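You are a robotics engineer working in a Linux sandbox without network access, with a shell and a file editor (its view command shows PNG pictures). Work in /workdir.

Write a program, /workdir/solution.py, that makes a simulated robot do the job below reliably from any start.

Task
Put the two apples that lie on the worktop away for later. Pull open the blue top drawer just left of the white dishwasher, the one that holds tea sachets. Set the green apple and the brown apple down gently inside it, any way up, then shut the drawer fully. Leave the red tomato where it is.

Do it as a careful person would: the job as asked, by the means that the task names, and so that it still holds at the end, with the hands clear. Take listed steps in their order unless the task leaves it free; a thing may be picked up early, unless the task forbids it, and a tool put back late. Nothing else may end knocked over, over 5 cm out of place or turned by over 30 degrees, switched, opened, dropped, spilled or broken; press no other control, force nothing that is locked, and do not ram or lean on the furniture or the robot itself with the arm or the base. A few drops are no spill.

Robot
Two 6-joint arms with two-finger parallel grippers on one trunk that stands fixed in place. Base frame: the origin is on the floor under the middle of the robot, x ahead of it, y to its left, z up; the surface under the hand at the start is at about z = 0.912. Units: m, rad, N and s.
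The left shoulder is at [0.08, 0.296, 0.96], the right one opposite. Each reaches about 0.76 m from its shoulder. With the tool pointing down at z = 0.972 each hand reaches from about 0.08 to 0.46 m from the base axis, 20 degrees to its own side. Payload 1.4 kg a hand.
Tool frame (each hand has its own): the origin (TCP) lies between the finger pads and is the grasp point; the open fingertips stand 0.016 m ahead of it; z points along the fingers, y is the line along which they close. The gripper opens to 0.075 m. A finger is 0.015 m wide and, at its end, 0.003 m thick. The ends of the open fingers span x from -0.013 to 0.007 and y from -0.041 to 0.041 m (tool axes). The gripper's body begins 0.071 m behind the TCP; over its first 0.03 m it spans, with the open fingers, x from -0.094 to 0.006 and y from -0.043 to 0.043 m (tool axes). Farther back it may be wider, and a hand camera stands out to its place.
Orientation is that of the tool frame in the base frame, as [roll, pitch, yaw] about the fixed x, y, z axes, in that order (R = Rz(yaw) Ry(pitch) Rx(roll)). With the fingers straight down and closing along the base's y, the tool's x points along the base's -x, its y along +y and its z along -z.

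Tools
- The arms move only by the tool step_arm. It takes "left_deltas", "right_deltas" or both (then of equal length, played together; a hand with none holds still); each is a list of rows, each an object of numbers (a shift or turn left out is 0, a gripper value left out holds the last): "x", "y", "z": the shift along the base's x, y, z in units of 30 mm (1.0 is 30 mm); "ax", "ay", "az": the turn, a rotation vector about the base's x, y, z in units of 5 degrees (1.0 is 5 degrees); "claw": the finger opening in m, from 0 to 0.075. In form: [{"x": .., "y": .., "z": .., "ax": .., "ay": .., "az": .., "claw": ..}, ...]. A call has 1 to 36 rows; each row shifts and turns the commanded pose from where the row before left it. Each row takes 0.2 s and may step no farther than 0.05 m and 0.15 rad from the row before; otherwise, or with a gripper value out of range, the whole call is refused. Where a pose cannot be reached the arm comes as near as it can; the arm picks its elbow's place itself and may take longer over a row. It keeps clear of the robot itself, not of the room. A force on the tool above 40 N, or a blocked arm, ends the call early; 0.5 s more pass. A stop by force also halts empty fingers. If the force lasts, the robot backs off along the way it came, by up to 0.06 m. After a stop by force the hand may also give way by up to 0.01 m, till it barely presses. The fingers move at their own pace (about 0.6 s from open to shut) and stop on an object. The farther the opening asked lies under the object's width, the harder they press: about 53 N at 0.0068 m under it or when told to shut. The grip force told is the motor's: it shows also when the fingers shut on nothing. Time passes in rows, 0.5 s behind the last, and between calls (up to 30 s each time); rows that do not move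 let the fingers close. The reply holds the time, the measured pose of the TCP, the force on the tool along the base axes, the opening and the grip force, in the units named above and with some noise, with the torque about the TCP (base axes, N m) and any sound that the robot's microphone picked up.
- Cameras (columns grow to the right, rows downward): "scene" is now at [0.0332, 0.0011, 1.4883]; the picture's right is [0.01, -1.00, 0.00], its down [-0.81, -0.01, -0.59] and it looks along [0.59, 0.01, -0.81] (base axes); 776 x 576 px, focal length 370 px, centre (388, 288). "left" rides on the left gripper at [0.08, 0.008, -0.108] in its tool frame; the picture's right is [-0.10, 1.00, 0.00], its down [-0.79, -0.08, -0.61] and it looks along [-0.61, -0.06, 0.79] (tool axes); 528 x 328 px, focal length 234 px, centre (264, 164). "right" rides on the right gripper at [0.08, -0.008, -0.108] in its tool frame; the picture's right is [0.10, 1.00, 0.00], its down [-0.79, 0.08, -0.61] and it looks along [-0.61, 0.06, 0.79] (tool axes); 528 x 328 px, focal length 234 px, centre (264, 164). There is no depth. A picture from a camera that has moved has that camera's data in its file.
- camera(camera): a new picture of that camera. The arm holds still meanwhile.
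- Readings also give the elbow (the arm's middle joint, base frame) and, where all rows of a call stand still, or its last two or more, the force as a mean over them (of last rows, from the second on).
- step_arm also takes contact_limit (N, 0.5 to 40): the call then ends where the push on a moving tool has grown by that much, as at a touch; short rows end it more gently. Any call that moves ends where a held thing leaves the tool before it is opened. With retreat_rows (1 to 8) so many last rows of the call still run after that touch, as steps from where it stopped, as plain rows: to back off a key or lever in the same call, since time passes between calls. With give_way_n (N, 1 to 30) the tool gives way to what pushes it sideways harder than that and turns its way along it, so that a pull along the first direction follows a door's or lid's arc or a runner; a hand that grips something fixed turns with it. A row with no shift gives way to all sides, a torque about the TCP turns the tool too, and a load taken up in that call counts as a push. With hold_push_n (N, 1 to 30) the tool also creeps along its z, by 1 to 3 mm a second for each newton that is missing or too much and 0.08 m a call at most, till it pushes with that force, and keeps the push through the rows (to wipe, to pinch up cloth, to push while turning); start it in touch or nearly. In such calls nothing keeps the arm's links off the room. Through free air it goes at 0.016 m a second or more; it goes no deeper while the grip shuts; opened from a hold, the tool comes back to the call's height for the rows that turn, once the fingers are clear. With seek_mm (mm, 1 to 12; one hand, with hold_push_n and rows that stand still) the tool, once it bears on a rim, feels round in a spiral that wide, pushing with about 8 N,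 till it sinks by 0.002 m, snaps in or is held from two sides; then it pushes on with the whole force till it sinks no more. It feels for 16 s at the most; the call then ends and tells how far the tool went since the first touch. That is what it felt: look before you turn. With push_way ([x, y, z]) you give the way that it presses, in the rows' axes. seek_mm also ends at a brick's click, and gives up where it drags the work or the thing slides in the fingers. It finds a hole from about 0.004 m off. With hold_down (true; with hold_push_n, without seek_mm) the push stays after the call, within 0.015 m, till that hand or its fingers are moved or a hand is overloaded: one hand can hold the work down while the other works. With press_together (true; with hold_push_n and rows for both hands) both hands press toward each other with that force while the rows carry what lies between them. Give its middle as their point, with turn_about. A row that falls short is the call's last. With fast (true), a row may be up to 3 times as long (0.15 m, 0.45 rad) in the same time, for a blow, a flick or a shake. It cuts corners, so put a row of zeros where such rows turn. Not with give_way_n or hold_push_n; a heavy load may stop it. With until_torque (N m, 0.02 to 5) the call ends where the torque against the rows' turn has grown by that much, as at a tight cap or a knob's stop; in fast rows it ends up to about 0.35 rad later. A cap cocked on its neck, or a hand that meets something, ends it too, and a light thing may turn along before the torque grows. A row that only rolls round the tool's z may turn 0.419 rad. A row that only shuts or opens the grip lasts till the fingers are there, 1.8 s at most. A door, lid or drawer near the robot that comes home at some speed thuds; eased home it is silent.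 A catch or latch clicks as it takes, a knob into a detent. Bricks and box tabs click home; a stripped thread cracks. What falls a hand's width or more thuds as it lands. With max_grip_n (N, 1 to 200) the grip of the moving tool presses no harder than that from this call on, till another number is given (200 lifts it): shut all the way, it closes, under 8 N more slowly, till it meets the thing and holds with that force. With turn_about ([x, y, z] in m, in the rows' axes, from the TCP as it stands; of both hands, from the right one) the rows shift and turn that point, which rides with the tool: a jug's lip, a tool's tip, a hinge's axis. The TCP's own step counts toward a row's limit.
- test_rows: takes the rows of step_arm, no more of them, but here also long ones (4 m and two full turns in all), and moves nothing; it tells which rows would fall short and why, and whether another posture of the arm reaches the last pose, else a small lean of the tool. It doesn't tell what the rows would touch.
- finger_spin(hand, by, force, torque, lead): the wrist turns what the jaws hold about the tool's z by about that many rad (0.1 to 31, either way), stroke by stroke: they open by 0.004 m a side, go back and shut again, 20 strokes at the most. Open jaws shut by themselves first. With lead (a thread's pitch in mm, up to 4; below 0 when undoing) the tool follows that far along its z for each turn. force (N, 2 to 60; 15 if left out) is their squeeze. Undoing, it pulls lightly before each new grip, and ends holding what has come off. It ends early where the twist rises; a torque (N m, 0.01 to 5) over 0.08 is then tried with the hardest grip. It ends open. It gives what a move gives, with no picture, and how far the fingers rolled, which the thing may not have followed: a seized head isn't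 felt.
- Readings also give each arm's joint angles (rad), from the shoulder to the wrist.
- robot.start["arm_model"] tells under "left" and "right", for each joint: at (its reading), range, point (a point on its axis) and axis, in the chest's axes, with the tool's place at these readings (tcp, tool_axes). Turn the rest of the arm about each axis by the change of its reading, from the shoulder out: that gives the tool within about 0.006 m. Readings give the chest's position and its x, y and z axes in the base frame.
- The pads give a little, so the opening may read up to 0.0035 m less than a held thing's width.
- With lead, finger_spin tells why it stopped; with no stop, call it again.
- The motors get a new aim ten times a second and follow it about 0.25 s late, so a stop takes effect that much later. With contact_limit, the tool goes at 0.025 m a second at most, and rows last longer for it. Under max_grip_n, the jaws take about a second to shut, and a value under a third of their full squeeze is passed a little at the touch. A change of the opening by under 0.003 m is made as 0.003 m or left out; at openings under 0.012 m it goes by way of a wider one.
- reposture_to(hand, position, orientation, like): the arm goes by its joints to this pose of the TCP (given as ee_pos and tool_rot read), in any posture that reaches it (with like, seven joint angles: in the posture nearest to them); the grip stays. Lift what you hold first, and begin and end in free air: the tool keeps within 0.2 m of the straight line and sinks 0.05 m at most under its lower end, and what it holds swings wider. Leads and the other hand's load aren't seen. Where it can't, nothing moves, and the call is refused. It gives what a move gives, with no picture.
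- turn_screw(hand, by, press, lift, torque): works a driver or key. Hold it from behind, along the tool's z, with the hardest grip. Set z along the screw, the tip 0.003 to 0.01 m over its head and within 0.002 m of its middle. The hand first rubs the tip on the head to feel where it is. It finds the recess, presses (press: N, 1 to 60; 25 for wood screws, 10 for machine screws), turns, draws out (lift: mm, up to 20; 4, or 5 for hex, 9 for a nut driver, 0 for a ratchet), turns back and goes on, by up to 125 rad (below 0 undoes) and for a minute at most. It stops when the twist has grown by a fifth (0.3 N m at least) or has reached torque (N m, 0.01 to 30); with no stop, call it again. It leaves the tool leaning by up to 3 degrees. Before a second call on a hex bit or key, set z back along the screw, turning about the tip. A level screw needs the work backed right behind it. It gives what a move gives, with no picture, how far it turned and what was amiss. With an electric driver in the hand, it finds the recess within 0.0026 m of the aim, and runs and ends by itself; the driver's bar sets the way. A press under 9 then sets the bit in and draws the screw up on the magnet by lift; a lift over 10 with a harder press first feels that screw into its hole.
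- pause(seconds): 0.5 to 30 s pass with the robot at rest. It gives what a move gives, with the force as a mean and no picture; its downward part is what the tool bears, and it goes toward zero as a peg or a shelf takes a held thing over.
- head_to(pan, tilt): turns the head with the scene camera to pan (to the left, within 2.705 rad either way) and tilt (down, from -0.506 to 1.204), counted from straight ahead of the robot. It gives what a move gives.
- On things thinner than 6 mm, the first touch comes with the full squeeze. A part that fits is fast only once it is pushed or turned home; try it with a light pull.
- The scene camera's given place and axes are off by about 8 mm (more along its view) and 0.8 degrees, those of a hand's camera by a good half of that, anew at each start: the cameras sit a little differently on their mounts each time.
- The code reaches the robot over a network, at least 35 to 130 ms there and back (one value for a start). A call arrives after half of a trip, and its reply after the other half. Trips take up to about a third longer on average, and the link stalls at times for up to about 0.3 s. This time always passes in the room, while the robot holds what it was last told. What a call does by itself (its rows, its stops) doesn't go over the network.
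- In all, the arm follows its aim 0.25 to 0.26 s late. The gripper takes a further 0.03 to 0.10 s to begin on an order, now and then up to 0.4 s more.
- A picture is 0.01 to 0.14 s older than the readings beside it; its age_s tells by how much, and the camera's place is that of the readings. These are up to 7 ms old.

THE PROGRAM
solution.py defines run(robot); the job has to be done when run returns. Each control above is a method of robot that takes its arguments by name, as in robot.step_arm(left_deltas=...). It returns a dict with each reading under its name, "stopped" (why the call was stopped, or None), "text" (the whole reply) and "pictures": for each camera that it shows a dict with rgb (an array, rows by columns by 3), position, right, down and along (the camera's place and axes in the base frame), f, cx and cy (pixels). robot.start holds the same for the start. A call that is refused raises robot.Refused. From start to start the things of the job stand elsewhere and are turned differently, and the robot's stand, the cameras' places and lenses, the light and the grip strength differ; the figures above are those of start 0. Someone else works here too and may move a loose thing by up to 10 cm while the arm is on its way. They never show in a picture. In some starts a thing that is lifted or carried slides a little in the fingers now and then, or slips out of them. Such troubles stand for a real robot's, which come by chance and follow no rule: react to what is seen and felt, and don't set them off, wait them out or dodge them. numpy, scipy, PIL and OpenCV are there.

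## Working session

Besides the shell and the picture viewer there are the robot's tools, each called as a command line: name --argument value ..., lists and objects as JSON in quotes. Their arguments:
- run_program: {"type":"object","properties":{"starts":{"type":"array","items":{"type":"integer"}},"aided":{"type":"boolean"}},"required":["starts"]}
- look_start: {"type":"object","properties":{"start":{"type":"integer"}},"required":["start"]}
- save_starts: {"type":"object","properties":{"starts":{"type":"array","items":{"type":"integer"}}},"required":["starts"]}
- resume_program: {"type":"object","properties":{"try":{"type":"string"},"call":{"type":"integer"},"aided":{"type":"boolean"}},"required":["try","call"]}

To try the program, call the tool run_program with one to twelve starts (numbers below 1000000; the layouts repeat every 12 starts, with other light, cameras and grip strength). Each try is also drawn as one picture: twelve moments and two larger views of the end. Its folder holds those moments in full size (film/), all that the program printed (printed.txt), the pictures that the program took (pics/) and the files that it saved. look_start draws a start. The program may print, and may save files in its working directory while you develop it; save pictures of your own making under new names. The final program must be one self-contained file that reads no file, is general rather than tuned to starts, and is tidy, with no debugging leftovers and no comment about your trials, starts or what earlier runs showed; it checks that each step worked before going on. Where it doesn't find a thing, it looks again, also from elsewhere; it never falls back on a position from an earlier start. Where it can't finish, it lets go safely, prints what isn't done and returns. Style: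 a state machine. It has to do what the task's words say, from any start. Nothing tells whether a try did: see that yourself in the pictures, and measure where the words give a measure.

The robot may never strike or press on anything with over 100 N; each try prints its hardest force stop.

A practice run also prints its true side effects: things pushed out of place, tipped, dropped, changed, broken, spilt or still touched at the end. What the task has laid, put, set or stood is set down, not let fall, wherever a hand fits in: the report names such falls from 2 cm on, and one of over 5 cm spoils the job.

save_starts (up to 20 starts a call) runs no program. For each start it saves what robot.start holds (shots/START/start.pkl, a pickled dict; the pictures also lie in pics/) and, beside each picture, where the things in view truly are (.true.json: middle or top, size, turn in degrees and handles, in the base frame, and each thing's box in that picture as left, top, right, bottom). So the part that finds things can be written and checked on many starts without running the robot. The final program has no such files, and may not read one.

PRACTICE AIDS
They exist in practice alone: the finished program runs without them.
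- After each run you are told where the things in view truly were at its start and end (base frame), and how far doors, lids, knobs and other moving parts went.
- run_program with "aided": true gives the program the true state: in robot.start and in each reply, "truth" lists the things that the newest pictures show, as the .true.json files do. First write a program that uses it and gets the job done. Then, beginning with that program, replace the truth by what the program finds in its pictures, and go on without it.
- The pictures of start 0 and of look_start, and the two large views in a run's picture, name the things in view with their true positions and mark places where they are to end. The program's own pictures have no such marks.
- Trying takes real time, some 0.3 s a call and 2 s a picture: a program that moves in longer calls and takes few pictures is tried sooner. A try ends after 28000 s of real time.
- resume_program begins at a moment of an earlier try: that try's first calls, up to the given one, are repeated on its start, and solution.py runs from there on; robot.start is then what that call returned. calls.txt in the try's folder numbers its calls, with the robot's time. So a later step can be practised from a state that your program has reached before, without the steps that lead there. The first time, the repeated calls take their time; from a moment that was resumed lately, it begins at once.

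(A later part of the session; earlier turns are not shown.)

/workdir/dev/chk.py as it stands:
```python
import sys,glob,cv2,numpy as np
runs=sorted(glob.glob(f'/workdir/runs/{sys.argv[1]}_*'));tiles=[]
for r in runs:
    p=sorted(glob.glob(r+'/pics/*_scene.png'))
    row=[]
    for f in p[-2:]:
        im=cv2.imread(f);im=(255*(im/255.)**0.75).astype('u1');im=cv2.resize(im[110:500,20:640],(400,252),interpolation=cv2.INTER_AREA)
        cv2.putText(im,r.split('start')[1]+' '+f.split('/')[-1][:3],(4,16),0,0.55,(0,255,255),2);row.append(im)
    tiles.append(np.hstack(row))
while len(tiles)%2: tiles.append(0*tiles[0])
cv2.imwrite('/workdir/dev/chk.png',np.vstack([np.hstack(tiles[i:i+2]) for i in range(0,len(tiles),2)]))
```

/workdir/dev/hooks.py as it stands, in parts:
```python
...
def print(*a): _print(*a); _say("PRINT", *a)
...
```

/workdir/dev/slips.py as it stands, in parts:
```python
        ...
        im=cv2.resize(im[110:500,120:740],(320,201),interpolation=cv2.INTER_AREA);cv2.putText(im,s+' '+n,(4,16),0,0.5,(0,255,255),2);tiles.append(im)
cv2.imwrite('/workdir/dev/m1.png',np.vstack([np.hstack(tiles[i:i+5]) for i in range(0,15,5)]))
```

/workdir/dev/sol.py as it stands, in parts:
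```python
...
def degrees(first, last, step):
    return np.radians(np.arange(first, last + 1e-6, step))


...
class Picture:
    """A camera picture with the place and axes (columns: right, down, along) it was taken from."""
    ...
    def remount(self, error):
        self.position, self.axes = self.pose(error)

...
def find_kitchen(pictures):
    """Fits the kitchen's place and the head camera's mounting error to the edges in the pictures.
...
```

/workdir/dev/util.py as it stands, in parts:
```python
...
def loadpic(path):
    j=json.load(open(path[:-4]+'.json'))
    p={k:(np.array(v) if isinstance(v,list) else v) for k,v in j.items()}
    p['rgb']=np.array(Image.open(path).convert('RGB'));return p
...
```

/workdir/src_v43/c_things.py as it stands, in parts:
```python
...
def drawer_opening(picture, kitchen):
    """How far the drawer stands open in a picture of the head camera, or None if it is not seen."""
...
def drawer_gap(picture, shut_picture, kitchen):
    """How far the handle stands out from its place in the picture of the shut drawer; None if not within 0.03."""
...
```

run_program --starts '[600000,612013,624026,636039,648052,660065,672078,684091,696104,708117,720130,732143]'

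```text
start 600000: the program ran to its end; ended at 183 s after 130 calls; force stops 0; side effects: none; picture: runs/043_start600000/film.png
truly, at the start (base frame, m): toaster drawer middle [0.811, -0.109, 0.771], slid to 0.0 (shut 0.0, open 0.34); greening apple middle [0.568, -0.22, 0.94], turned -19.0 degrees; russet apple middle [0.509, -0.315, 0.94], turned 74.0 degrees; dishwasher start button middle [0.229, -0.413, 0.806], slid to -0.0 (shut 0.0, open 0.002); dishwasher cancel button middle [0.275, -0.367, 0.806], slid to -0.0 (shut 0.0, open 0.002); dishwasher quick button middle [0.332, -0.31, 0.806], slid to -0.0 (shut 0.0, open 0.002); dishwasher normal button middle [0.36, -0.282, 0.806], slid to -0.0 (shut 0.0, open 0.002); dishwasher heavy button middle [0.388, -0.254, 0.806], slid to -0.0 (shut 0.0, open 0.002); plum tomato middle [0.626, -0.43, 0.932], turned -134.0 degrees
truly, at the end (base frame, m): toaster drawer middle [0.811, -0.109, 0.771], slid to 0.0 (shut 0.0, open 0.34); dishwasher start button middle [0.229, -0.413, 0.806], slid to -0.0 (shut 0.0, open 0.002); dishwasher heavy button middle [0.388, -0.254, 0.806], slid to -0.0 (shut 0.0, open 0.002); dishwasher cancel button middle [0.275, -0.367, 0.806], slid to -0.0 (shut 0.0, open 0.002); dishwasher normal button middle [0.36, -0.282, 0.806], slid to -0.0 (shut 0.0, open 0.002)
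truly, parts that move: toaster drawer slides from 0 (shut) to 340 (open) mm: 0 at the start, 0 to 277.1 on the way, 0 at the end; dishwasher start button slides from 0 (shut) to 2 (open) mm: -0 at the start, -0 to -0 on the way, -0 at the end; dishwasher cancel button slides from 0 (shut) to 2 (open) mm: -0 at the start, -0 to -0 on the way, -0 at the end; dishwasher quick button slides from 0 (shut) to 2 (open) mm: -0 at the start, -0 to -0 on the way, -0 at the end; dishwasher normal button slides from 0 (shut) to 2 (open) mm: -0 at the start, -0 to -0 on the way, -0 at the end; dishwasher heavy button slides from 0 (shut) to 2 (open) mm: -0 at the start, -0 to -0 on the way, -0 at the end; small pull-out board slides from 0 (shut) to 300 (open) mm: 0 at the start, 0 to 0 on the way, 0 at the end; microwave eight key slides from 0 (shut) to 2 (open) mm: -0 at the start, -0 to -0 on the way, -0 at the end
done: both apples are in the shut drawer

start 612013: the program ran to its end; ended at 193 s after 137 calls; force stops 0; side effects: none; picture: runs/043_start612013/film.png
truly, at the start (base frame, m): toaster drawer middle [0.776, -0.145, 0.771], slid to 0.0 (shut 0.0, open 0.34); greening apple middle [0.457, -0.482, 0.94], turned -49.0 degrees; russet apple middle [0.294, -0.554, 0.94], turned 50.0 degrees; dishwasher cancel button middle [0.24, -0.402, 0.806], slid to -0.0 (shut 0.0, open 0.002); dishwasher start button middle [0.194, -0.448, 0.806], slid to -0.0 (shut 0.0, open 0.002); dishwasher quick button middle [0.296, -0.346, 0.806], slid to -0.0 (shut 0.0, open 0.002); plum tomato middle [0.408, -0.648, 0.932], turned -134.0 degrees; dishwasher normal button middle [0.325, -0.317, 0.806], slid to -0.0 (shut 0.0, open 0.002); dishwasher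 heavy button middle [0.353, -0.289, 0.806], slid to -0.0 (shut 0.0, open 0.002); disposer switch middle [0.038, -0.626, 0.791], turned to -24.0 degrees (shut -24.0, open 24.0)
truly, at the end (base frame, m): toaster drawer middle [0.776, -0.145, 0.771], slid to -0.0 (shut 0.0, open 0.34); dishwasher heavy button middle [0.353, -0.289, 0.806], slid to -0.0 (shut 0.0, open 0.002)
truly, parts that move: toaster drawer slides from 0 (shut) to 340 (open) mm: 0 at the start, 0 to 275.8 on the way, -0 at the end; dishwasher cancel button slides from 0 (shut) to 2 (open) mm: -0 at the start, -0 to -0 on the way, -0 at the end; dishwasher start button slides from 0 (shut) to 2 (open) mm: -0 at the start, -0 to -0 on the way, -0 at the end; dishwasher quick button slides from 0 (shut) to 2 (open) mm: -0 at the start, -0 to -0 on the way, -0 at the end; dishwasher normal button slides from 0 (shut) to 2 (open) mm: -0 at the start, -0 to -0 on the way, -0 at the end; dishwasher heavy button slides from 0 (shut) to 2 (open) mm: -0 at the start, -0 to -0 on the way, -0 at the end; disposer switch turns from -24 (shut) to 24 (open) degrees: -24 at the start, -24 to -24 on the way, -24 at the end; small pull-out board slides from 0 (shut) to 300 (open) mm: 0 at the start, 0 to 0 on the way, 0 at the end
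done: both apples are in the shut drawer

start 624026: the program ran to its end; ended at 328 s after 264 calls; force stops 0; side effects: none; picture: runs/043_start624026/film.png
truly, at the start (base frame, m): toaster drawer middle [0.882, -0.109, 0.771], slid to 0.0 (shut 0.0, open 0.34); greening apple middle [0.622, -0.177, 0.94], turned 105.0 degrees; russet apple middle [0.573, -0.319, 0.94], turned 90.0 degrees; dishwasher cancel button middle [0.346, -0.367, 0.806], slid to -0.0 (shut 0.0, open 0.002); dishwasher quick button middle [0.402, -0.31, 0.806], slid to -0.0 (shut 0.0, open 0.002); dishwasher start button middle [0.3, -0.413, 0.806], slid to -0.0 (shut 0.0, open 0.002); dishwasher normal button middle [0.431, -0.282, 0.806], slid to -0.0 (shut 0.0, open 0.002); dishwasher heavy button middle [0.459, -0.254, 0.806], slid to -0.0 (shut 0.0, open 0.002); dishwasher door middle [0.425, -0.326, 0.508], turned to 0.0 degrees (shut 0.0, open 88.0); plum tomato middle [0.677, -0.45, 0.932], turned -134.0 degrees; pull-out pantry middle [0.591, 0.597, 0.806], slid to 0.0 (shut 0.0, open 0.5)
truly, at the end (base frame, m): toaster drawer middle [0.882, -0.109, 0.771], slid to 0.0002 (shut 0.0, open 0.34); greening apple middle [0.934, -0.05, 0.781], turned 132.0 degrees; russet apple middle [0.815, -0.095, 0.781], turned -180.0 degrees; dishwasher start button middle [0.3, -0.413, 0.806], slid to -0.0 (shut 0.0, open 0.002); dishwasher cancel button middle [0.346, -0.367, 0.806], slid to -0.0 (shut 0.0, open 0.002); dishwasher heavy button middle [0.459, -0.254, 0.806], slid to -0.0 (shut 0.0, open 0.002); plum tomato middle [0.677, -0.45, 0.932], turned -134.0 degrees; tea sachet middle [0.803, -0.028, 0.749], turned -135.0 degrees; dishwasher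 normal button middle [0.431, -0.282, 0.806], slid to -0.0 (shut 0.0, open 0.002)
truly, parts that move: toaster drawer slides from 0 (shut) to 340 (open) mm: 0 at the start, 0 to 276.2 on the way, 0.2 at the end; dishwasher cancel button slides from 0 (shut) to 2 (open) mm: -0 at the start, -0 to -0 on the way, -0 at the end; dishwasher quick button slides from 0 (shut) to 2 (open) mm: -0 at the start, -0 to -0 on the way, -0 at the end; dishwasher start button slides from 0 (shut) to 2 (open) mm: -0 at the start, -0 to -0 on the way, -0 at the end; dishwasher normal button slides from 0 (shut) to 2 (open) mm: -0 at the start, -0 to -0 on the way, -0 at the end; dishwasher heavy button slides from 0 (shut) to 2 (open) mm: -0 at the start, -0 to -0 on the way, -0 at the end; dishwasher door turns from 0 (shut) to 88 (open) degrees: 0 at the start, 0 to 0 on the way, 0 at the end; pull-out pantry slides from 0 (shut) to 500 (open) mm: 0 at the start, 0 to 0 on the way, 0 at the end
pick: the green apple has been moved
done: both apples are in the shut drawer

start 636039: the program ran to its end; ended at 179 s after 128 calls; force stops 0; side effects: none; picture: runs/043_start636039/film.png
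truly, at the start (base frame, m): toaster drawer middle [0.776, -0.145, 0.771], slid to 0.0 (shut 0.0, open 0.34); greening apple middle [0.441, -0.28, 0.94], turned -117.0 degrees; russet apple middle [0.429, -0.411, 0.94], turned 81.0 degrees; dishwasher start button middle [0.194, -0.448, 0.806], slid to -0.0 (shut 0.0, open 0.002); dishwasher cancel button middle [0.24, -0.402, 0.806], slid to -0.0 (shut 0.0, open 0.002); dishwasher quick button middle [0.296, -0.346, 0.806], slid to -0.0 (shut 0.0, open 0.002); dishwasher normal button middle [0.325, -0.317, 0.806], slid to -0.0 (shut 0.0, open 0.002); dishwasher heavy button middle [0.353, -0.289, 0.806], slid to -0.0 (shut 0.0, open 0.002); disposer switch middle [0.038, -0.626, 0.791], turned to -24.0 degrees (shut -24.0, open 24.0); plum tomato middle [0.577, -0.55, 0.932], turned -134.0 degrees
truly, at the end (base frame, m): toaster drawer middle [0.776, -0.145, 0.771], slid to 0.0 (shut 0.0, open 0.34)
truly, parts that move: toaster drawer slides from 0 (shut) to 340 (open) mm: 0 at the start, 0 to 280.2 on the way, 0 at the end; dishwasher start button slides from 0 (shut) to 2 (open) mm: -0 at the start, -0 to -0 on the way, -0 at the end; dishwasher cancel button slides from 0 (shut) to 2 (open) mm: -0 at the start, -0 to -0 on the way, -0 at the end; dishwasher quick button slides from 0 (shut) to 2 (open) mm: -0 at the start, -0 to -0 on the way, -0 at the end; dishwasher normal button slides from 0 (shut) to 2 (open) mm: -0 at the start, -0 to -0 on the way, -0 at the end; dishwasher heavy button slides from 0 (shut) to 2 (open) mm: -0 at the start, -0 to -0 on the way, -0 at the end; disposer switch turns from -24 (shut) to 24 (open) degrees: -24 at the start, -24 to -24 on the way, -24 at the end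; small pull-out board slides from 0 (shut) to 300 (open) mm: 0 at the start, 0 to 0 on the way, 0 at the end
done: both apples are in the shut drawer

start 648052: the program ran to its end; ended at 228 s after 162 calls; force stops 0; side effects: none; picture: runs/043_start648052/film.png
truly, at the start (base frame, m): toaster drawer middle [0.811, -0.109, 0.771], slid to 0.0 (shut 0.0, open 0.34); greening apple middle [0.421, -0.318, 0.94], turned 143.0 degrees; russet apple middle [0.297, -0.461, 0.94], turned 59.0 degrees; dishwasher start button middle [0.229, -0.413, 0.806], slid to -0.0 (shut 0.0, open 0.002); dishwasher cancel button middle [0.275, -0.367, 0.806], slid to -0.0 (shut 0.0, open 0.002); plum tomato middle [0.473, -0.583, 0.932], turned -134.0 degrees; dishwasher quick button middle [0.332, -0.31, 0.806], slid to -0.0 (shut 0.0, open 0.002); dishwasher normal button middle [0.36, -0.282, 0.806], slid to -0.0 (shut 0.0, open 0.002); dishwasher heavy button middle [0.388, -0.254, 0.806], slid to -0.0 (shut 0.0, open 0.002)
truly, at the end (base frame, m): toaster drawer middle [0.811, -0.109, 0.771], slid to 0.0 (shut 0.0, open 0.34); greening apple middle [0.866, -0.119, 0.781], turned 176.0 degrees; plum tomato middle [0.473, -0.583, 0.932], turned -134.0 degrees; dishwasher heavy button middle [0.388, -0.254, 0.806], slid to -0.0 (shut 0.0, open 0.002); dishwasher start button middle [0.229, -0.413, 0.806], slid to -0.0 (shut 0.0, open 0.002); dishwasher cancel button middle [0.275, -0.367, 0.806], slid to -0.0 (shut 0.0, open 0.002)
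truly, parts that move: toaster drawer slides from 0 (shut) to 340 (open) mm: 0 at the start, 0 to 279.7 on the way, 0 at the end; dishwasher start button slides from 0 (shut) to 2 (open) mm: -0 at the start, -0 to -0 on the way, -0 at the end; dishwasher cancel button slides from 0 (shut) to 2 (open) mm: -0 at the start, -0 to -0 on the way, -0 at the end; dishwasher quick button slides from 0 (shut) to 2 (open) mm: -0 at the start, -0 to -0 on the way, -0 at the end; dishwasher normal button slides from 0 (shut) to 2 (open) mm: -0 at the start, -0 to -0 on the way, -0 at the end; dishwasher heavy button slides from 0 (shut) to 2 (open) mm: -0 at the start, -0 to -0 on the way, -0 at the end; disposer switch turns from -24 (shut) to 24 (open) degrees: -24 at the start, -24 to -24 on the way, -24 at the end; small pull-out board slides from 0 (shut) to 300 (open) mm: 0 at the start, 0 to 0 on the way, 0 at the end
carry: the right arm was stopped: stopped in row 10 (right hand): the held thing left the tool; the commanded pose is now the measured one
done: both apples are in the shut drawer

start 660065: the program ran to its end; ended at 185 s after 147 calls; force stops 0; side effects: none; picture: runs/043_start660065/film.png
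truly, at the start (base frame, m): toaster drawer middle [0.601, 0.496, 0.771], slid to 0.0 (shut 0.0, open 0.34); greening apple middle [0.503, 0.087, 0.94], turned 172.0 degrees; russet apple middle [0.571, -0.092, 0.94], turned -89.0 degrees; dishwasher start button middle [0.404, -0.13, 0.806], slid to -0.0 (shut 0.0, open 0.002); dishwasher cancel button middle [0.404, -0.065, 0.806], slid to -0.0 (shut 0.0, open 0.002); dishwasher quick button middle [0.404, 0.015, 0.806], slid to -0.0 (shut 0.0, open 0.002); pull-out pantry middle [-0.105, 0.79, 0.806], slid to 0.0 (shut 0.0, open 0.5); dishwasher normal button middle [0.404, 0.055, 0.806], slid to -0.0 (shut 0.0, open 0.002); dishwasher heavy button middle [0.404, 0.095, 0.806], slid to -0.0 (shut 0.0, open 0.002); microwave door middle [0.556, 0.753, 1.054], turned to 0.0 degrees (shut 0.0, open 95.0)
truly, at the end (base frame, m): toaster drawer middle [0.601, 0.496, 0.771], slid to -0.0 (shut 0.0, open 0.34); greening apple middle [0.485, 0.53, 0.779], turned -111.0 degrees; russet apple middle [0.557, 0.436, 0.779], turned 21.0 degrees; microwave door middle [0.556, 0.753, 1.054], turned to 0.0 degrees (shut 0.0, open 95.0); disposer switch middle [0.42, -0.366, 0.791], turned to -24.0 degrees (shut -24.0, open 24.0); microwave four key middle [0.65, 0.584, 1.03], slid to -0.0 (shut 0.0, open 0.002); microwave one key middle [0.65, 0.584, 1.053], slid to -0.0 (shut 0.0, open 0.002); microwave seven key middle [0.65, 0.584, 1.008], slid to -0.0 (shut 0.0, open 0.002); microwave drink key middle [0.65, 0.584, 1.075], slid to -0.0 (shut 0.0, open 0.002); microwave popcorn key middle [0.65, 0.584, 1.098], slid to -0.0 (shut 0.0, open 0.002); microwave stop key middle [0.65, 0.584, 0.963], slid to -0.0 (shut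 0.0, open 0.002); microwave five key middle [0.662, 0.566, 1.03], slid to -0.0 (shut 0.0, open 0.002); microwave two key middle [0.662, 0.566, 1.053], slid to -0.0 (shut 0.0, open 0.002); microwave eight key middle [0.662, 0.566, 1.008], slid to -0.0 (shut 0.0, open 0.002); microwave soup key middle [0.662, 0.566, 1.075], slid to -0.0 (shut 0.0, open 0.002); microwave zero key middle [0.662, 0.566, 0.985], slid to -0.0 (shut 0.0, open 0.002)
truly, parts that move: toaster drawer slides from 0 (shut) to 340 (open) mm: 0 at the start, 0 to 230.1 on the way, -0 at the end; dishwasher start button slides from 0 (shut) to 2 (open) mm: -0 at the start, -0 to -0 on the way, -0 at the end; dishwasher cancel button slides from 0 (shut) to 2 (open) mm: -0 at the start, -0 to -0 on the way, -0 at the end; dishwasher quick button slides from 0 (shut) to 2 (open) mm: -0 at the start, -0 to -0 on the way, -0 at the end; pull-out pantry slides from 0 (shut) to 500 (open) mm: 0 at the start, 0 to 0 on the way, 0 at the end; dishwasher normal button slides from 0 (shut) to 2 (open) mm: -0 at the start, -0 to -0 on the way, -0 at the end; dishwasher heavy button slides from 0 (shut) to 2 (open) mm: -0 at the start, -0 to -0 on the way, -0 at the end; microwave door turns from 0 (shut) to 95 (open) degrees: 0 at the start, 0 to 0 on the way, 0 at the end
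done: both apples are in the shut drawer

start 672078: the program ran to its end; ended at 180 s after 127 calls; force stops 0; side effects: none; picture: runs/043_start672078/film.png
truly, at the start (base frame, m): toaster drawer middle [0.847, -0.145, 0.771], slid to 0.0 (shut 0.0, open 0.34); greening apple middle [0.404, -0.402, 0.94], turned 61.0 degrees; dishwasher quick button middle [0.367, -0.346, 0.806], slid to -0.0 (shut 0.0, open 0.002); dishwasher normal button middle [0.395, -0.317, 0.806], slid to -0.0 (shut 0.0, open 0.002); dishwasher cancel button middle [0.31, -0.402, 0.806], slid to -0.0 (shut 0.0, open 0.002); dishwasher heavy button middle [0.424, -0.289, 0.806], slid to -0.0 (shut 0.0, open 0.002); dishwasher start button middle [0.264, -0.448, 0.806], slid to -0.0 (shut 0.0, open 0.002); pull-out pantry middle [0.555, 0.562, 0.806], slid to -0.0 (shut 0.0, open 0.5); dishwasher door middle [0.39, -0.362, 0.508], turned to 0.0 degrees (shut 0.0, open 88.0); disposer switch middle [0.109, -0.626, 0.791], turned to -24.0 degrees (shut -24.0, open 24.0); plum tomato middle [0.472, -0.655, 0.932], turned -134.0 degrees
truly, at the end (base frame, m): toaster drawer middle [0.847, -0.144, 0.771], slid to 0.0001 (shut 0.0, open 0.34); plum tomato middle [0.472, -0.655, 0.932], turned -134.0 degrees; dishwasher heavy button middle [0.424, -0.289, 0.806], slid to -0.0 (shut 0.0, open 0.002); dishwasher normal button middle [0.395, -0.317, 0.806], slid to -0.0 (shut 0.0, open 0.002); dishwasher start button middle [0.264, -0.448, 0.806], slid to -0.0 (shut 0.0, open 0.002); dishwasher cancel button middle [0.31, -0.402, 0.806], slid to -0.0 (shut 0.0, open 0.002); dishwasher quick button middle [0.367, -0.346, 0.806], slid to -0.0 (shut 0.0,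 open 0.002)
truly, parts that move: toaster drawer slides from 0 (shut) to 340 (open) mm: 0 at the start, 0 to 314.7 on the way, 0.1 at the end; dishwasher quick button slides from 0 (shut) to 2 (open) mm: -0 at the start, -0 to -0 on the way, -0 at the end; dishwasher normal button slides from 0 (shut) to 2 (open) mm: -0 at the start, -0 to -0 on the way, -0 at the end; dishwasher cancel button slides from 0 (shut) to 2 (open) mm: -0 at the start, -0 to -0 on the way, -0 at the end; dishwasher heavy button slides from 0 (shut) to 2 (open) mm: -0 at the start, -0 to -0 on the way, -0 at the end; dishwasher start button slides from 0 (shut) to 2 (open) mm: -0 at the start, -0 to -0 on the way, -0 at the end; pull-out pantry slides from 0 (shut) to 500 (open) mm: -0 at the start, -0 to -0 on the way, -0 at the end; dishwasher door turns from 0 (shut) to 88 (open) degrees: 0 at the start, 0 to 0 on the way, 0 at the end
done: both apples are in the shut drawer

start 684091: the program ran to its end; ended at 185 s after 135 calls; force stops 0; side effects: none; picture: runs/043_start684091/film.png
truly, at the start (base frame, m): toaster drawer middle [0.811, -0.109, 0.771], slid to 0.0 (shut 0.0, open 0.34); greening apple middle [0.589, -0.235, 0.94], turned 106.0 degrees; russet apple middle [0.414, -0.491, 0.94], turned -72.0 degrees; dishwasher start button middle [0.229, -0.413, 0.806], slid to -0.0 (shut 0.0, open 0.002); dishwasher cancel button middle [0.275, -0.367, 0.806], slid to -0.0 (shut 0.0, open 0.002); dishwasher quick button middle [0.332, -0.31, 0.806], slid to -0.0 (shut 0.0, open 0.002); dishwasher normal button middle [0.36, -0.282, 0.806], slid to -0.0 (shut 0.0, open 0.002); dishwasher heavy button middle [0.388, -0.254, 0.806], slid to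 -0.0 (shut 0.0, open 0.002); plum tomato middle [0.619, -0.521, 0.932], turned -134.0 degrees
truly, at the end (base frame, m): toaster drawer middle [0.811, -0.109, 0.771], slid to 0.0 (shut 0.0, open 0.34); dishwasher heavy button middle [0.388, -0.254, 0.806], slid to -0.0 (shut 0.0, open 0.002); dishwasher start button middle [0.229, -0.413, 0.806], slid to -0.0 (shut 0.0, open 0.002); dishwasher cancel button middle [0.275, -0.367, 0.806], slid to -0.0 (shut 0.0, open 0.002)
truly, parts that move: toaster drawer slides from 0 (shut) to 340 (open) mm: 0 at the start, 0 to 278 on the way, 0 at the end; dishwasher start button slides from 0 (shut) to 2 (open) mm: -0 at the start, -0 to -0 on the way, -0 at the end; dishwasher cancel button slides from 0 (shut) to 2 (open) mm: -0 at the start, -0 to -0 on the way, -0 at the end; dishwasher quick button slides from 0 (shut) to 2 (open) mm: -0 at the start, -0 to -0 on the way, -0 at the end; dishwasher normal button slides from 0 (shut) to 2 (open) mm: -0 at the start, -0 to -0 on the way, -0 at the end; dishwasher heavy button slides from 0 (shut) to 2 (open) mm: -0 at the start, -0 to -0 on the way, -0 at the end; small pull-out board slides from 0 (shut) to 300 (open) mm: 0 at the start, 0 to 0 on the way, 0 at the end; microwave stop key slides from 0 (shut) to 2 (open) mm: -0 at the start, -0 to -0 on the way, -0 at the end
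pick: the brown apple has been moved
done: both apples are in the shut drawer

start 696104: the program ran to its end; ended at 194 s after 138 calls; force stops 0; side effects: none; picture: runs/043_start696104/film.png
truly, at the start (base frame, m): toaster drawer middle [0.811, -0.109, 0.771], slid to 0.0 (shut 0.0, open 0.34); greening apple middle [0.573, -0.354, 0.94], turned 96.0 degrees; russet apple middle [0.28, -0.498, 0.94], turned 48.0 degrees; dishwasher start button middle [0.229, -0.413, 0.806], slid to -0.0 (shut 0.0, open 0.002); dishwasher cancel button middle [0.275, -0.367, 0.806], slid to -0.0 (shut 0.0, open 0.002); plum tomato middle [0.474, -0.582, 0.932], turned -134.0 degrees; dishwasher quick button middle [0.332, -0.31, 0.806], slid to -0.0 (shut 0.0, open 0.002); dishwasher normal button middle [0.36, -0.282, 0.806], slid to -0.0 (shut 0.0, open 0.002); dishwasher heavy button middle [0.388, -0.254, 0.806], slid to -0.0 (shut 0.0, open 0.002)
truly, at the end (base frame, m): toaster drawer middle [0.811, -0.109, 0.771], slid to 0.0001 (shut 0.0, open 0.34); dishwasher start button middle [0.229, -0.413, 0.806], slid to -0.0 (shut 0.0, open 0.002); plum tomato middle [0.474, -0.582, 0.932], turned -134.0 degrees; dishwasher cancel button middle [0.275, -0.367, 0.806], slid to -0.0 (shut 0.0, open 0.002); disposer switch middle [0.074, -0.591, 0.791], turned to -24.0 degrees (shut -24.0, open 24.0); dishwasher quick button middle [0.332, -0.31, 0.806], slid to -0.0 (shut 0.0, open 0.002); dishwasher heavy button middle [0.388, -0.254, 0.806], slid to -0.0 (shut 0.0, open 0.002); dishwasher normal button middle [0.36, -0.282, 0.806], slid to -0.0 (shut 0.0, open 0.002)
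truly, parts that move: toaster drawer slides from 0 (shut) to 340 (open) mm: 0 at the start, 0 to 280.3 on the way, 0.1 at the end; dishwasher start button slides from 0 (shut) to 2 (open) mm: -0 at the start, -0 to -0 on the way, -0 at the end; dishwasher cancel button slides from 0 (shut) to 2 (open) mm: -0 at the start, -0 to -0 on the way, -0 at the end; dishwasher quick button slides from 0 (shut) to 2 (open) mm: -0 at the start, -0 to -0 on the way, -0 at the end; dishwasher normal button slides from 0 (shut) to 2 (open) mm: -0 at the start, -0 to -0 on the way, -0 at the end; dishwasher heavy button slides from 0 (shut) to 2 (open) mm: -0 at the start, -0 to -0 on the way, -0 at the end; disposer switch turns from -24 (shut) to 24 (open) degrees: -24 at the start, -24 to -24 on the way, -24 at the end; small pull-out board slides from 0 (shut) to 300 (open) mm: 0 at the start, 0 to 0 on the way, 0 at the end
pick: the green apple has been moved
done: both apples are in the shut drawer

start 708117: the program ran to its end; ended at 188 s after 136 calls; force stops 0; side effects: none; picture: runs/043_start708117/film.png
truly, at the start (base frame, m): toaster drawer middle [0.811, -0.109, 0.771], slid to 0.0 (shut 0.0, open 0.34); greening apple middle [0.603, -0.23, 0.94], turned 130.0 degrees; russet apple middle [0.406, -0.439, 0.94], turned 7.0 degrees; dishwasher start button middle [0.229, -0.413, 0.806], slid to -0.0 (shut 0.0, open 0.002); dishwasher cancel button middle [0.275, -0.367, 0.806], slid to -0.0 (shut 0.0, open 0.002); dishwasher quick button middle [0.332, -0.31, 0.806], slid to -0.0 (shut 0.0, open 0.002); dishwasher normal button middle [0.36, -0.282, 0.806], slid to -0.0 (shut 0.0, open 0.002); dishwasher heavy button middle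 [0.388, -0.254, 0.806], slid to -0.0 (shut 0.0, open 0.002); plum tomato middle [0.61, -0.512, 0.932], turned -134.0 degrees
truly, at the end (base frame, m): toaster drawer middle [0.811, -0.109, 0.771], slid to 0.0001 (shut 0.0, open 0.34); dishwasher start button middle [0.229, -0.413, 0.806], slid to -0.0 (shut 0.0, open 0.002); dishwasher cancel button middle [0.275, -0.367, 0.806], slid to -0.0 (shut 0.0, open 0.002); disposer switch middle [0.074, -0.591, 0.791], turned to -24.0 degrees (shut -24.0, open 24.0); dishwasher heavy button middle [0.388, -0.254, 0.806], slid to -0.0 (shut 0.0, open 0.002); dishwasher quick button middle [0.332, -0.31, 0.806], slid to -0.0 (shut 0.0, open 0.002); dishwasher normal button middle [0.36, -0.282, 0.806], slid to -0.0 (shut 0.0, open 0.002)
truly, parts that move: toaster drawer slides from 0 (shut) to 340 (open) mm: 0 at the start, 0 to 277.8 on the way, 0.1 at the end; dishwasher start button slides from 0 (shut) to 2 (open) mm: -0 at the start, -0 to -0 on the way, -0 at the end; dishwasher cancel button slides from 0 (shut) to 2 (open) mm: -0 at the start, -0 to -0 on the way, -0 at the end; dishwasher quick button slides from 0 (shut) to 2 (open) mm: -0 at the start, -0 to -0 on the way, -0 at the end; dishwasher normal button slides from 0 (shut) to 2 (open) mm: -0 at the start, -0 to -0 on the way, -0 at the end; dishwasher heavy button slides from 0 (shut) to 2 (open) mm: -0 at the start, -0 to -0 on the way, -0 at the end; disposer switch turns from -24 (shut) to 24 (open) degrees: -24 at the start, -24 to -24 on the way, -24 at the end; small pull-out board slides from 0 (shut) to 300 (open) mm: 0 at the start, 0 to 0 on the way, 0 at the end
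done: both apples are in the shut drawer

start 720130: the program ran to its end; ended at 191 s after 150 calls; force stops 0; side effects: none; picture: runs/043_start720130/film.png
truly, at the start (base frame, m): toaster drawer middle [0.601, 0.496, 0.771], slid to 0.0 (shut 0.0, open 0.34); greening apple middle [0.495, 0.224, 0.94], turned 105.0 degrees; russet apple middle [0.602, 0.026, 0.94], turned 14.0 degrees; dishwasher start button middle [0.404, -0.13, 0.806], slid to -0.0 (shut 0.0, open 0.002); dishwasher cancel button middle [0.404, -0.065, 0.806], slid to -0.0 (shut 0.0, open 0.002); dishwasher quick button middle [0.404, 0.015, 0.806], slid to -0.0 (shut 0.0, open 0.002); pull-out pantry middle [-0.105, 0.79, 0.806], slid to 0.0 (shut 0.0, open 0.5); dishwasher normal button middle [0.404, 0.055, 0.806], slid to -0.0 (shut 0.0, open 0.002); dishwasher heavy button middle [0.404, 0.095, 0.806], slid to -0.0 (shut 0.0, open 0.002); microwave door middle [0.556, 0.753, 1.054], turned to 0.0 degrees (shut 0.0, open 95.0)
truly, at the end (base frame, m): toaster drawer middle [0.601, 0.496, 0.771], slid to -0.0 (shut 0.0, open 0.34); greening apple middle [0.494, 0.532, 0.779], turned -148.0 degrees; russet apple middle [0.558, 0.447, 0.779], turned 113.0 degrees; microwave door middle [0.556, 0.753, 1.054], turned to 0.0 degrees (shut 0.0, open 95.0); disposer switch middle [0.42, -0.366, 0.791], turned to -24.0 degrees (shut -24.0, open 24.0); dishwasher start button middle [0.404, -0.13, 0.806], slid to -0.0 (shut 0.0, open 0.002); microwave four key middle [0.65, 0.584, 1.03], slid to -0.0 (shut 0.0, open 0.002); microwave one key middle [0.65, 0.584, 1.053], slid to -0.0 (shut 0.0, open 0.002); microwave seven key middle [0.65, 0.584, 1.008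], slid to -0.0 (shut 0.0, open 0.002); dishwasher cancel button middle [0.404, -0.065, 0.806], slid to -0.0 (shut 0.0, open 0.002); microwave drink key middle [0.65, 0.584, 1.075], slid to -0.0 (shut 0.0, open 0.002); tea sachet middle [0.487, 0.569, 0.749], turned -89.0 degrees; microwave popcorn key middle [0.65, 0.584, 1.098], slid to -0.0 (shut 0.0, open 0.002); microwave stop key middle [0.65, 0.584, 0.963], slid to -0.0 (shut 0.0, open 0.002); microwave five key middle [0.662, 0.566, 1.03], slid to -0.0 (shut 0.0, open 0.002); microwave two key middle [0.662, 0.566, 1.053], slid to -0.0 (shut 0.0, open 0.002)
truly, parts that move: toaster drawer slides from 0 (shut) to 340 (open) mm: 0 at the start, 0 to 234.8 on the way, -0 at the end; dishwasher start button slides from 0 (shut) to 2 (open) mm: -0 at the start, -0 to -0 on the way, -0 at the end; dishwasher cancel button slides from 0 (shut) to 2 (open) mm: -0 at the start, -0 to -0 on the way, -0 at the end; dishwasher quick button slides from 0 (shut) to 2 (open) mm: -0 at the start, -0 to -0 on the way, -0 at the end; pull-out pantry slides from 0 (shut) to 500 (open) mm: 0 at the start, 0 to 0 on the way, 0 at the end; dishwasher normal button slides from 0 (shut) to 2 (open) mm: -0 at the start, -0 to -0 on the way, -0 at the end; dishwasher heavy button slides from 0 (shut) to 2 (open) mm: -0 at the start, -0 to -0 on the way, -0 at the end; microwave door turns from 0 (shut) to 95 (open) degrees: 0 at the start, 0 to 0 on the way, 0 at the end
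done: both apples are in the shut drawer

start 732143: the program ran to its end; ended at 178 s after 131 calls; force stops 0; side effects: none; picture: runs/043_start732143/film.png
truly, at the start (base frame, m): toaster drawer middle [0.811, -0.109, 0.771], slid to 0.0 (shut 0.0, open 0.34); greening apple middle [0.668, -0.339, 0.94], turned 9.0 degrees; russet apple middle [0.535, -0.446, 0.94], turned 45.0 degrees; dishwasher start button middle [0.229, -0.413, 0.806], slid to -0.0 (shut 0.0, open 0.002); dishwasher cancel button middle [0.275, -0.367, 0.806], slid to -0.0 (shut 0.0, open 0.002); dishwasher quick button middle [0.332, -0.31, 0.806], slid to -0.0 (shut 0.0, open 0.002); dishwasher normal button middle [0.36, -0.282, 0.806], slid to -0.0 (shut 0.0, open 0.002); dishwasher heavy button middle [0.388, -0.254, 0.806], slid to -0.0 (shut 0.0, open 0.002); plum tomato middle [0.599, -0.501, 0.932], turned -134.0 degrees
truly, at the end (base frame, m): toaster drawer middle [0.811, -0.109, 0.771], slid to 0.0001 (shut 0.0, open 0.34); dishwasher start button middle [0.229, -0.413, 0.806], slid to -0.0 (shut 0.0, open 0.002); dishwasher cancel button middle [0.275, -0.367, 0.806], slid to -0.0 (shut 0.0, open 0.002); dishwasher heavy button middle [0.388, -0.254, 0.806], slid to -0.0 (shut 0.0, open 0.002); plum tomato middle [0.599, -0.501, 0.932], turned -134.0 degrees; dishwasher quick button middle [0.332, -0.31, 0.806], slid to -0.0 (shut 0.0, open 0.002); dishwasher normal button middle [0.36, -0.282, 0.806], slid to -0.0 (shut 0.0, open 0.002)
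truly, parts that move: toaster drawer slides from 0 (shut) to 340 (open) mm: 0 at the start, 0 to 278 on the way, 0.1 at the end; dishwasher start button slides from 0 (shut) to 2 (open) mm: -0 at the start, -0 to -0 on the way, -0 at the end; dishwasher cancel button slides from 0 (shut) to 2 (open) mm: -0 at the start, -0 to -0 on the way, -0 at the end; dishwasher quick button slides from 0 (shut) to 2 (open) mm: -0 at the start, -0 to -0 on the way, -0 at the end; dishwasher normal button slides from 0 (shut) to 2 (open) mm: -0 at the start, -0 to -0 on the way, -0 at the end; dishwasher heavy button slides from 0 (shut) to 2 (open) mm: -0 at the start, -0 to -0 on the way, -0 at the end; disposer switch turns from -24 (shut) to 24 (open) degrees: -24 at the start, -24 to -24 on the way, -24 at the end; small pull-out board slides from 0 (shut) to 300 (open) mm: 0 at the start, 0 to 0 on the way, 0 at the end
done: both apples are in the shut drawer
```

```bash
cd /workdir && cmp solution.py runs/043_start600000/solution.py && cmp solution.py dev/final_v43.py && echo "tested file in place"; python3 dev/chk.py 043; grep -nE "pickle|truth|imwrite|np\.load|json|# DEV|_force\(|_say" solution.py; grep -v "^done" runs/043_*/printed.txt | cut -c1-140
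```

```text
tested file in place
runs/043_start624026/printed.txt:pick: the green apple has been moved
runs/043_start648052/printed.txt:carry: the right arm was stopped: stopped in row 10 (right hand): the held thing left the tool; the command
runs/043_start684091/printed.txt:pick: the brown apple has been moved
runs/043_start696104/printed.txt:pick: the green apple has been moved
```

View /workdir/dev/chk.png

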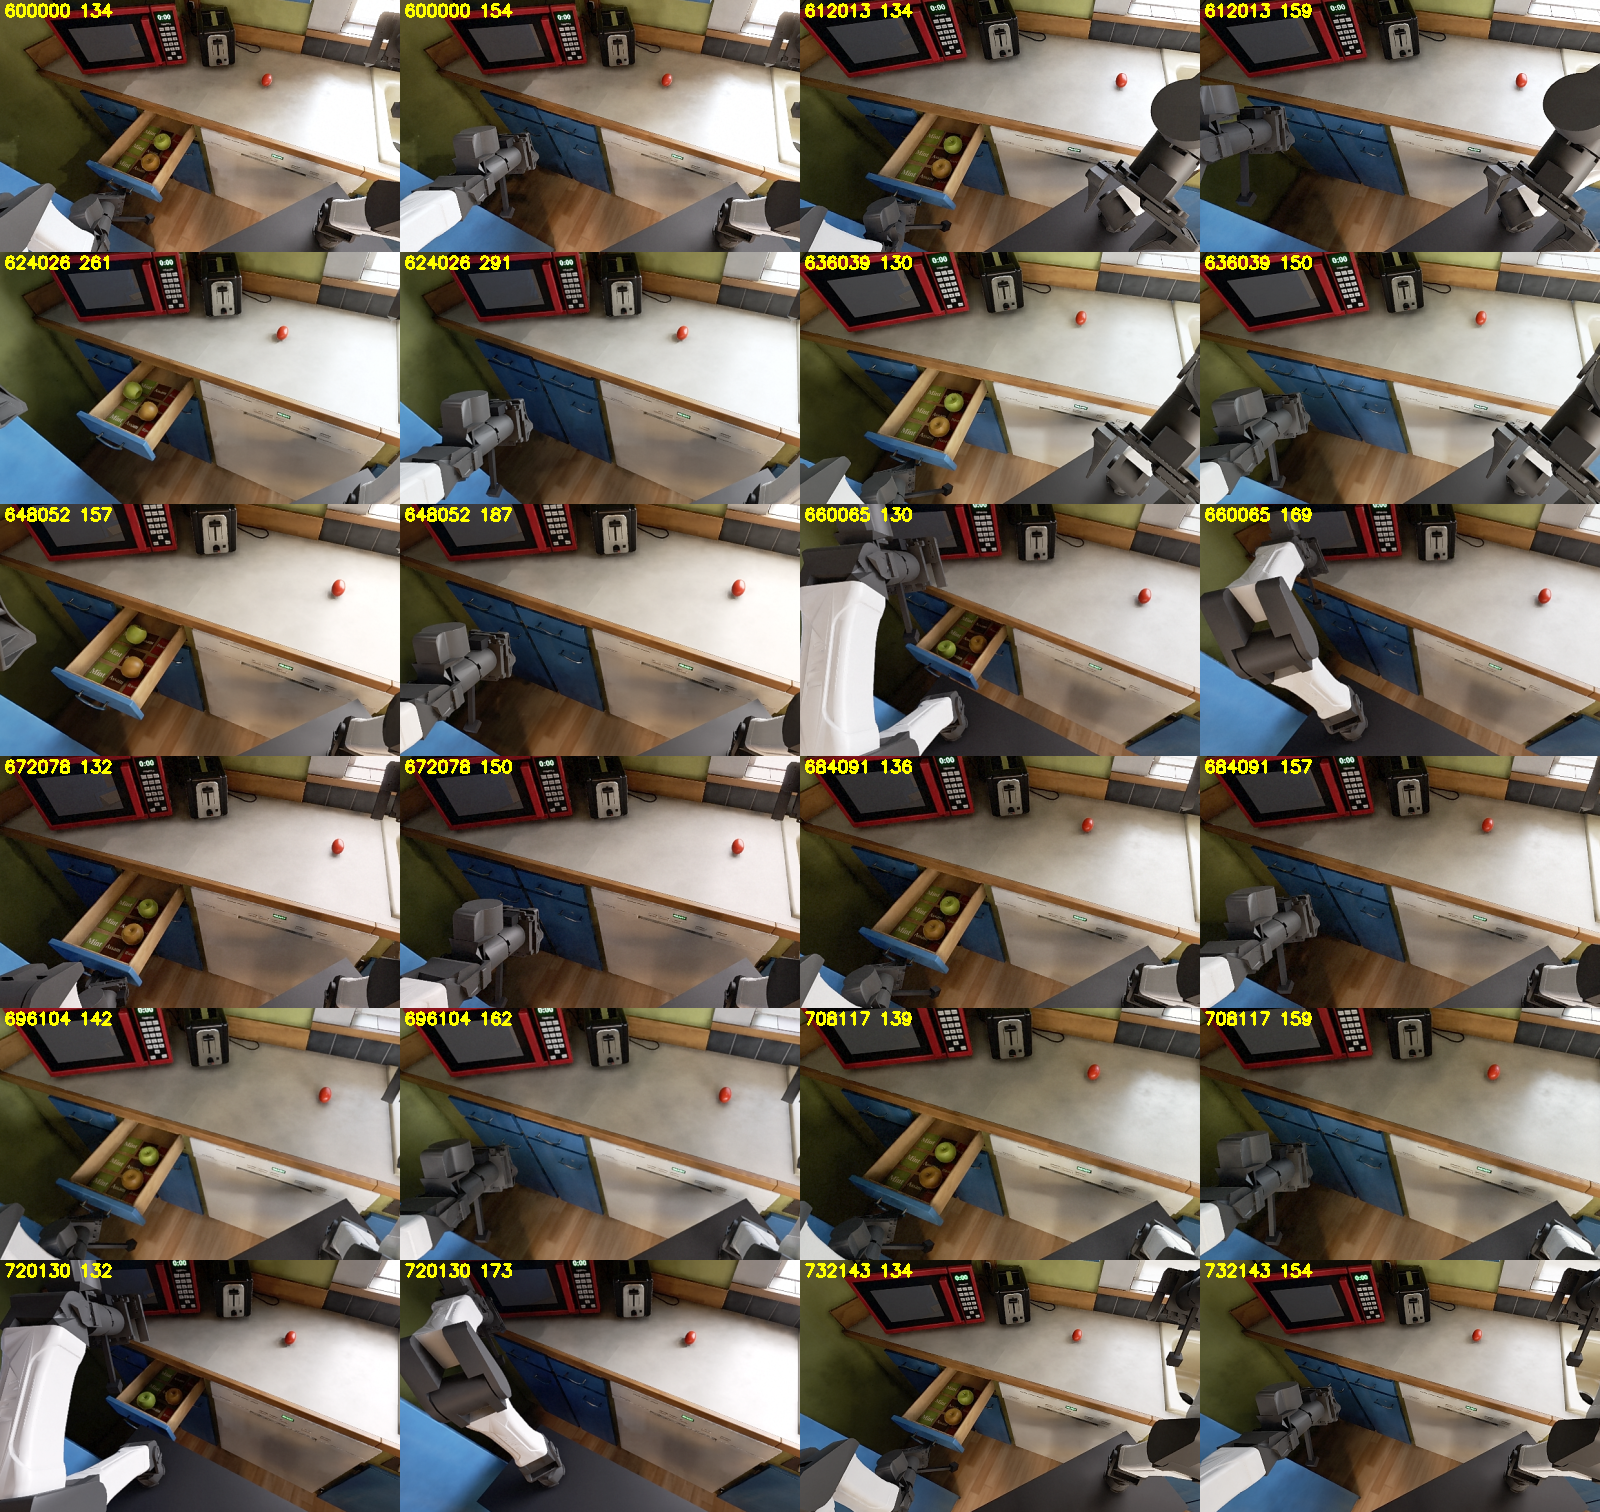

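View /workdir/runs/043_start648052/film.png

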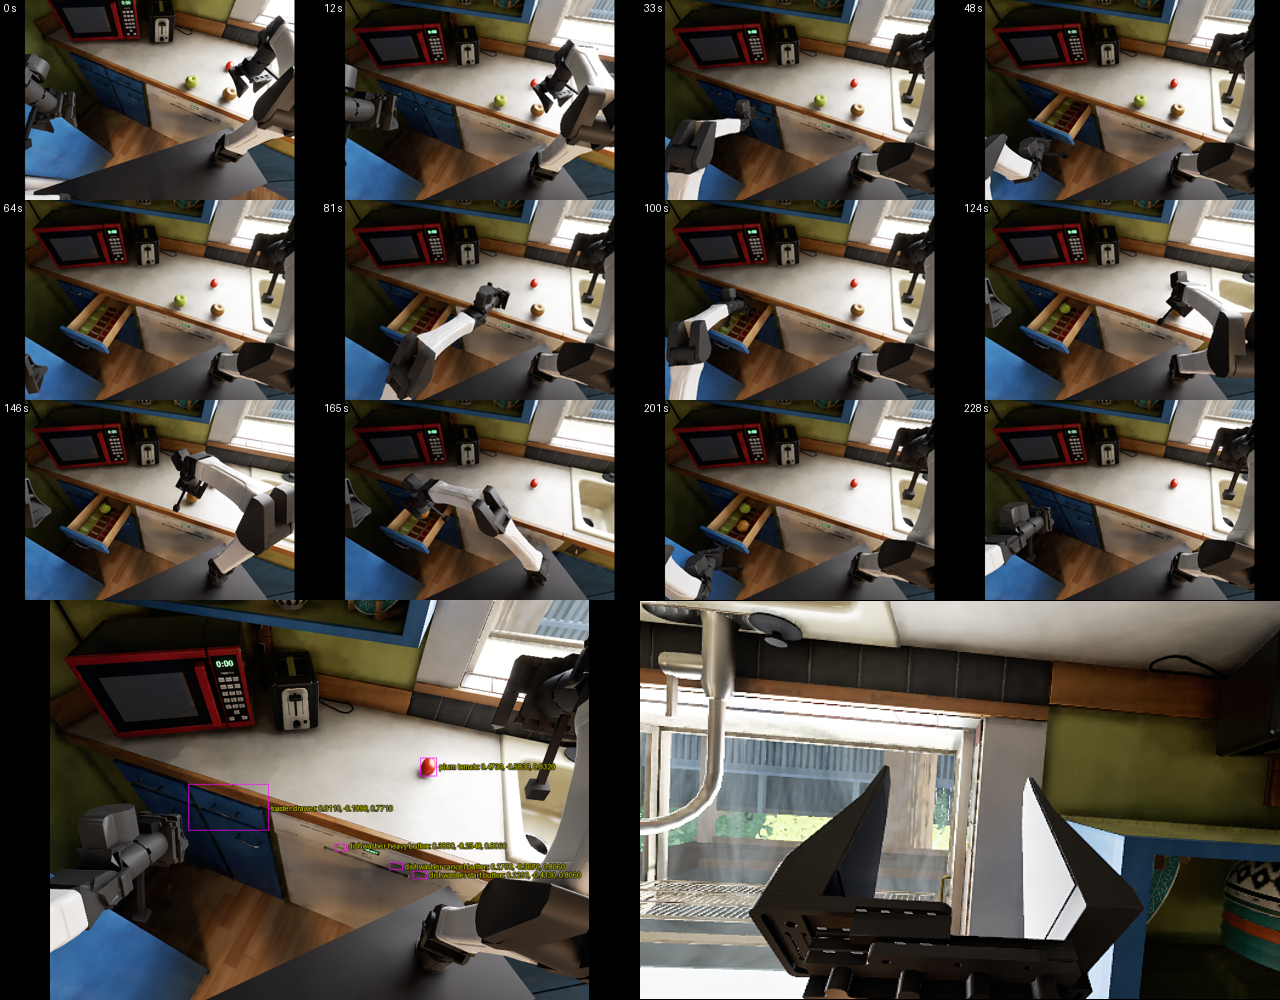

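```bash
cd /workdir && dev/build.sh && cat > dev/rp3.py <<'E'
import sys,glob;sys.path.insert(0,'/workdir/dev')
from sol import *
from util import loadpic
D='/workdir/runs/043_start672078/pics/'
fs=sorted(glob.glob(D+'*_scene.png'))
k,err,share=find_kitchen([Picture(loadpic(f)) for f in fs[1:4]]);print('share',share,k.origin,np.degrees(k.heading))
def head(f):
    p=Picture(loadpic(f));p.remount(err);return p
shut=head(fs[4]);t=[]
for f in fs[5:]:
    p=head(f);print(f[-13:-10],drawer_gap(p,shut,k),drawer_opening(p,k))
for f in fs[4:8]:
    im=cv2.imread(f)[200:576,0:400];im=(255*(im/255.)**0.75).astype('u1');cv2.putText(im,f[-13:-10],(4,18),0,0.6,(0,255,255),2);t.append(im)
cv2.imwrite('/workdir/dev/m1.png',np.hstack(t))
E
python3 dev/rp3.py; sed -n '/^def drawer_opening/,/^def drawer_gap/p' src/c_things.py; sed -n '/^class Pull/,/def pose/p' src/d_plan.py; sed -n 24,46p runs/043_start672078/calls.txt | tr '\n' ';'; cmp solution.py dev/final_v43.py && echo final-in-place
```

```text
share 0.8495297805642633 [0.6972 0.0049 0.    ] -44.876699995267884
037 0.027499999999999972 0.2299999999999998
050 None 0.3149999999999997
055 None 0.3139999999999997
067 None 0.3139999999999997
090 None 0.3139999999999997
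095 None 0.3139999999999997
112 None 0.3129999999999997
132 None 0.3129999999999997
150 -4.336808689942018e-18 0.005999999999999986
def drawer_opening(picture, kitchen):
    """How far the drawer stands open in a picture of the head camera, or None if it is not seen."""
    image = picture.warmth()
    openings = np.arange(-0.01, 0.35, 0.001)
    pulled = -openings[:, None, None] * kitchen.inward
    back = FRONT + 0.015
    score = 0
    for first, last, across, least in (
            ((FRONT, -0.13, FRONT_BOTTOM), (FRONT, 0.13, FRONT_BOTTOM), -UP, -1),
            ((back, -FRONT_HALF, 0.735), (back, -FRONT_HALF, 0.82), kitchen.inward, -1),
            ((back, -0.11, FRONT_TOP), (back, 0.11, FRONT_TOP), kitchen.inward, 0.02)):
        points = kitchen.to_base(line(first, last, 16)) + pulled
        rise = rise_across(image, *edge_normals(picture, points, across))
        score = score + (np.tanh(rise / 0.4) * picture.shows(points)).mean(1) * (openings > least)
    drawer_opening.score = score.max()  # DEV
    return openings[score.argmax()] if score.max() > 0.5 else None


def drawer_gap(picture, shut_picture, kitchen):
class Pull:
    """How far one hand can pull the drawer, where it holds the bar, and how its wrist turns on the way."""

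    def __init__(self, space):
        kitchen = space.kitchen
        options = np.array(grid(degrees(20, 75, 5), degrees(-35, 40, 5), [1, -1], [-0.024, -0.018, -0.012, 0.012]))
        tilt, slant, side, shift = options[:, clear_of_front(kitchen, *options[:3], BAR_WIDTH)]
        axes, holds = handle_grips(kitchen, tilt, slant, side), HANDLE + bar_points(shift)
        openings = np.arange(0, FULL_PULL + 0.001, 0.01)
        change = np.hypot(tilt - tilt[:, None], slant - slant[:, None])
        same = (side == side[:, None]) & (shift == shift[:, None])
        turning = np.where(same & (change < 0.1), 0.3 * change, np.inf)
        askance = 1 - np.cos(tilt) * np.cos(0.45 - side * slant)
        total, sources, ends = None, [], []
        for opening in openings:
            tcp = kitchen.to_base(holds) - opening * kitchen.inward + BAR_DEPTH * axes[..., 2]
            merit = space.merit(tcp, axes, [0], BAR_WIDTH)
            cost = np.where(merit > 0.012, 15 * (0.04 - merit) ** 2, np.inf)
            back = HANDLE_STAND_OFF if total is None else HANDLE_BACK_OFF
            free = space.merit(tcp, axes, [0, -back * axes[..., 2]], BAR_OPEN)
            free = np.where(free > 0.008, 0.04 - free, np.inf)
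            if total is None:
                takeable = clear_of_front(kitchen, tilt, slant, side, BAR_OPEN)
                total = cost + free + np.where(takeable, 0.05 * askance, np.inf)
            else:
                sources.append((total + turning).argmin(1))
                total = (total + turning).min(1) + cost
            ends.append(total + free - 4 * opening - 6 * min(opening, FAIR_PULL))
        last, grip = np.unravel_index(np.argmin(ends), np.shape(ends))
        grips = [grip]
        for source in sources[:last][::-1]:
            grips.insert(0, source[grips[0]])
        self.hand, self.kitchen, self.hold, self.length = space.arm.hand, kitchen, holds[grip], openings[last]
        self.openings, self.tilts, self.slants, self.side = openings[:last + 1], tilt[grips], slant[grips], side[grip]

    def pose(self, opening):
24 36.6 s step_arm;25 38.2 s step_arm;26 39.8 s step_arm;27 41.4 s step_arm;28 43.0 s step_arm;29 44.6 s step_arm;30 44.7 s camera;31 45.5 s step_arm;32 46.3 s step_arm;33 47.1 s step_arm;34 47.9 s step_arm;35 48.7 s step_arm;36 49.5 s step_arm;37 50.2 s step_arm;38 51.0 s step_arm;39 51.9 s step_arm;40 52.7 s step_arm;41 53.7 s step_arm;42 53.9 s camera;43 57.1 s step_arm;44 59.4 s step_arm;45 60.1 s step_arm;46 60.2 s camera;final-in-place
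```

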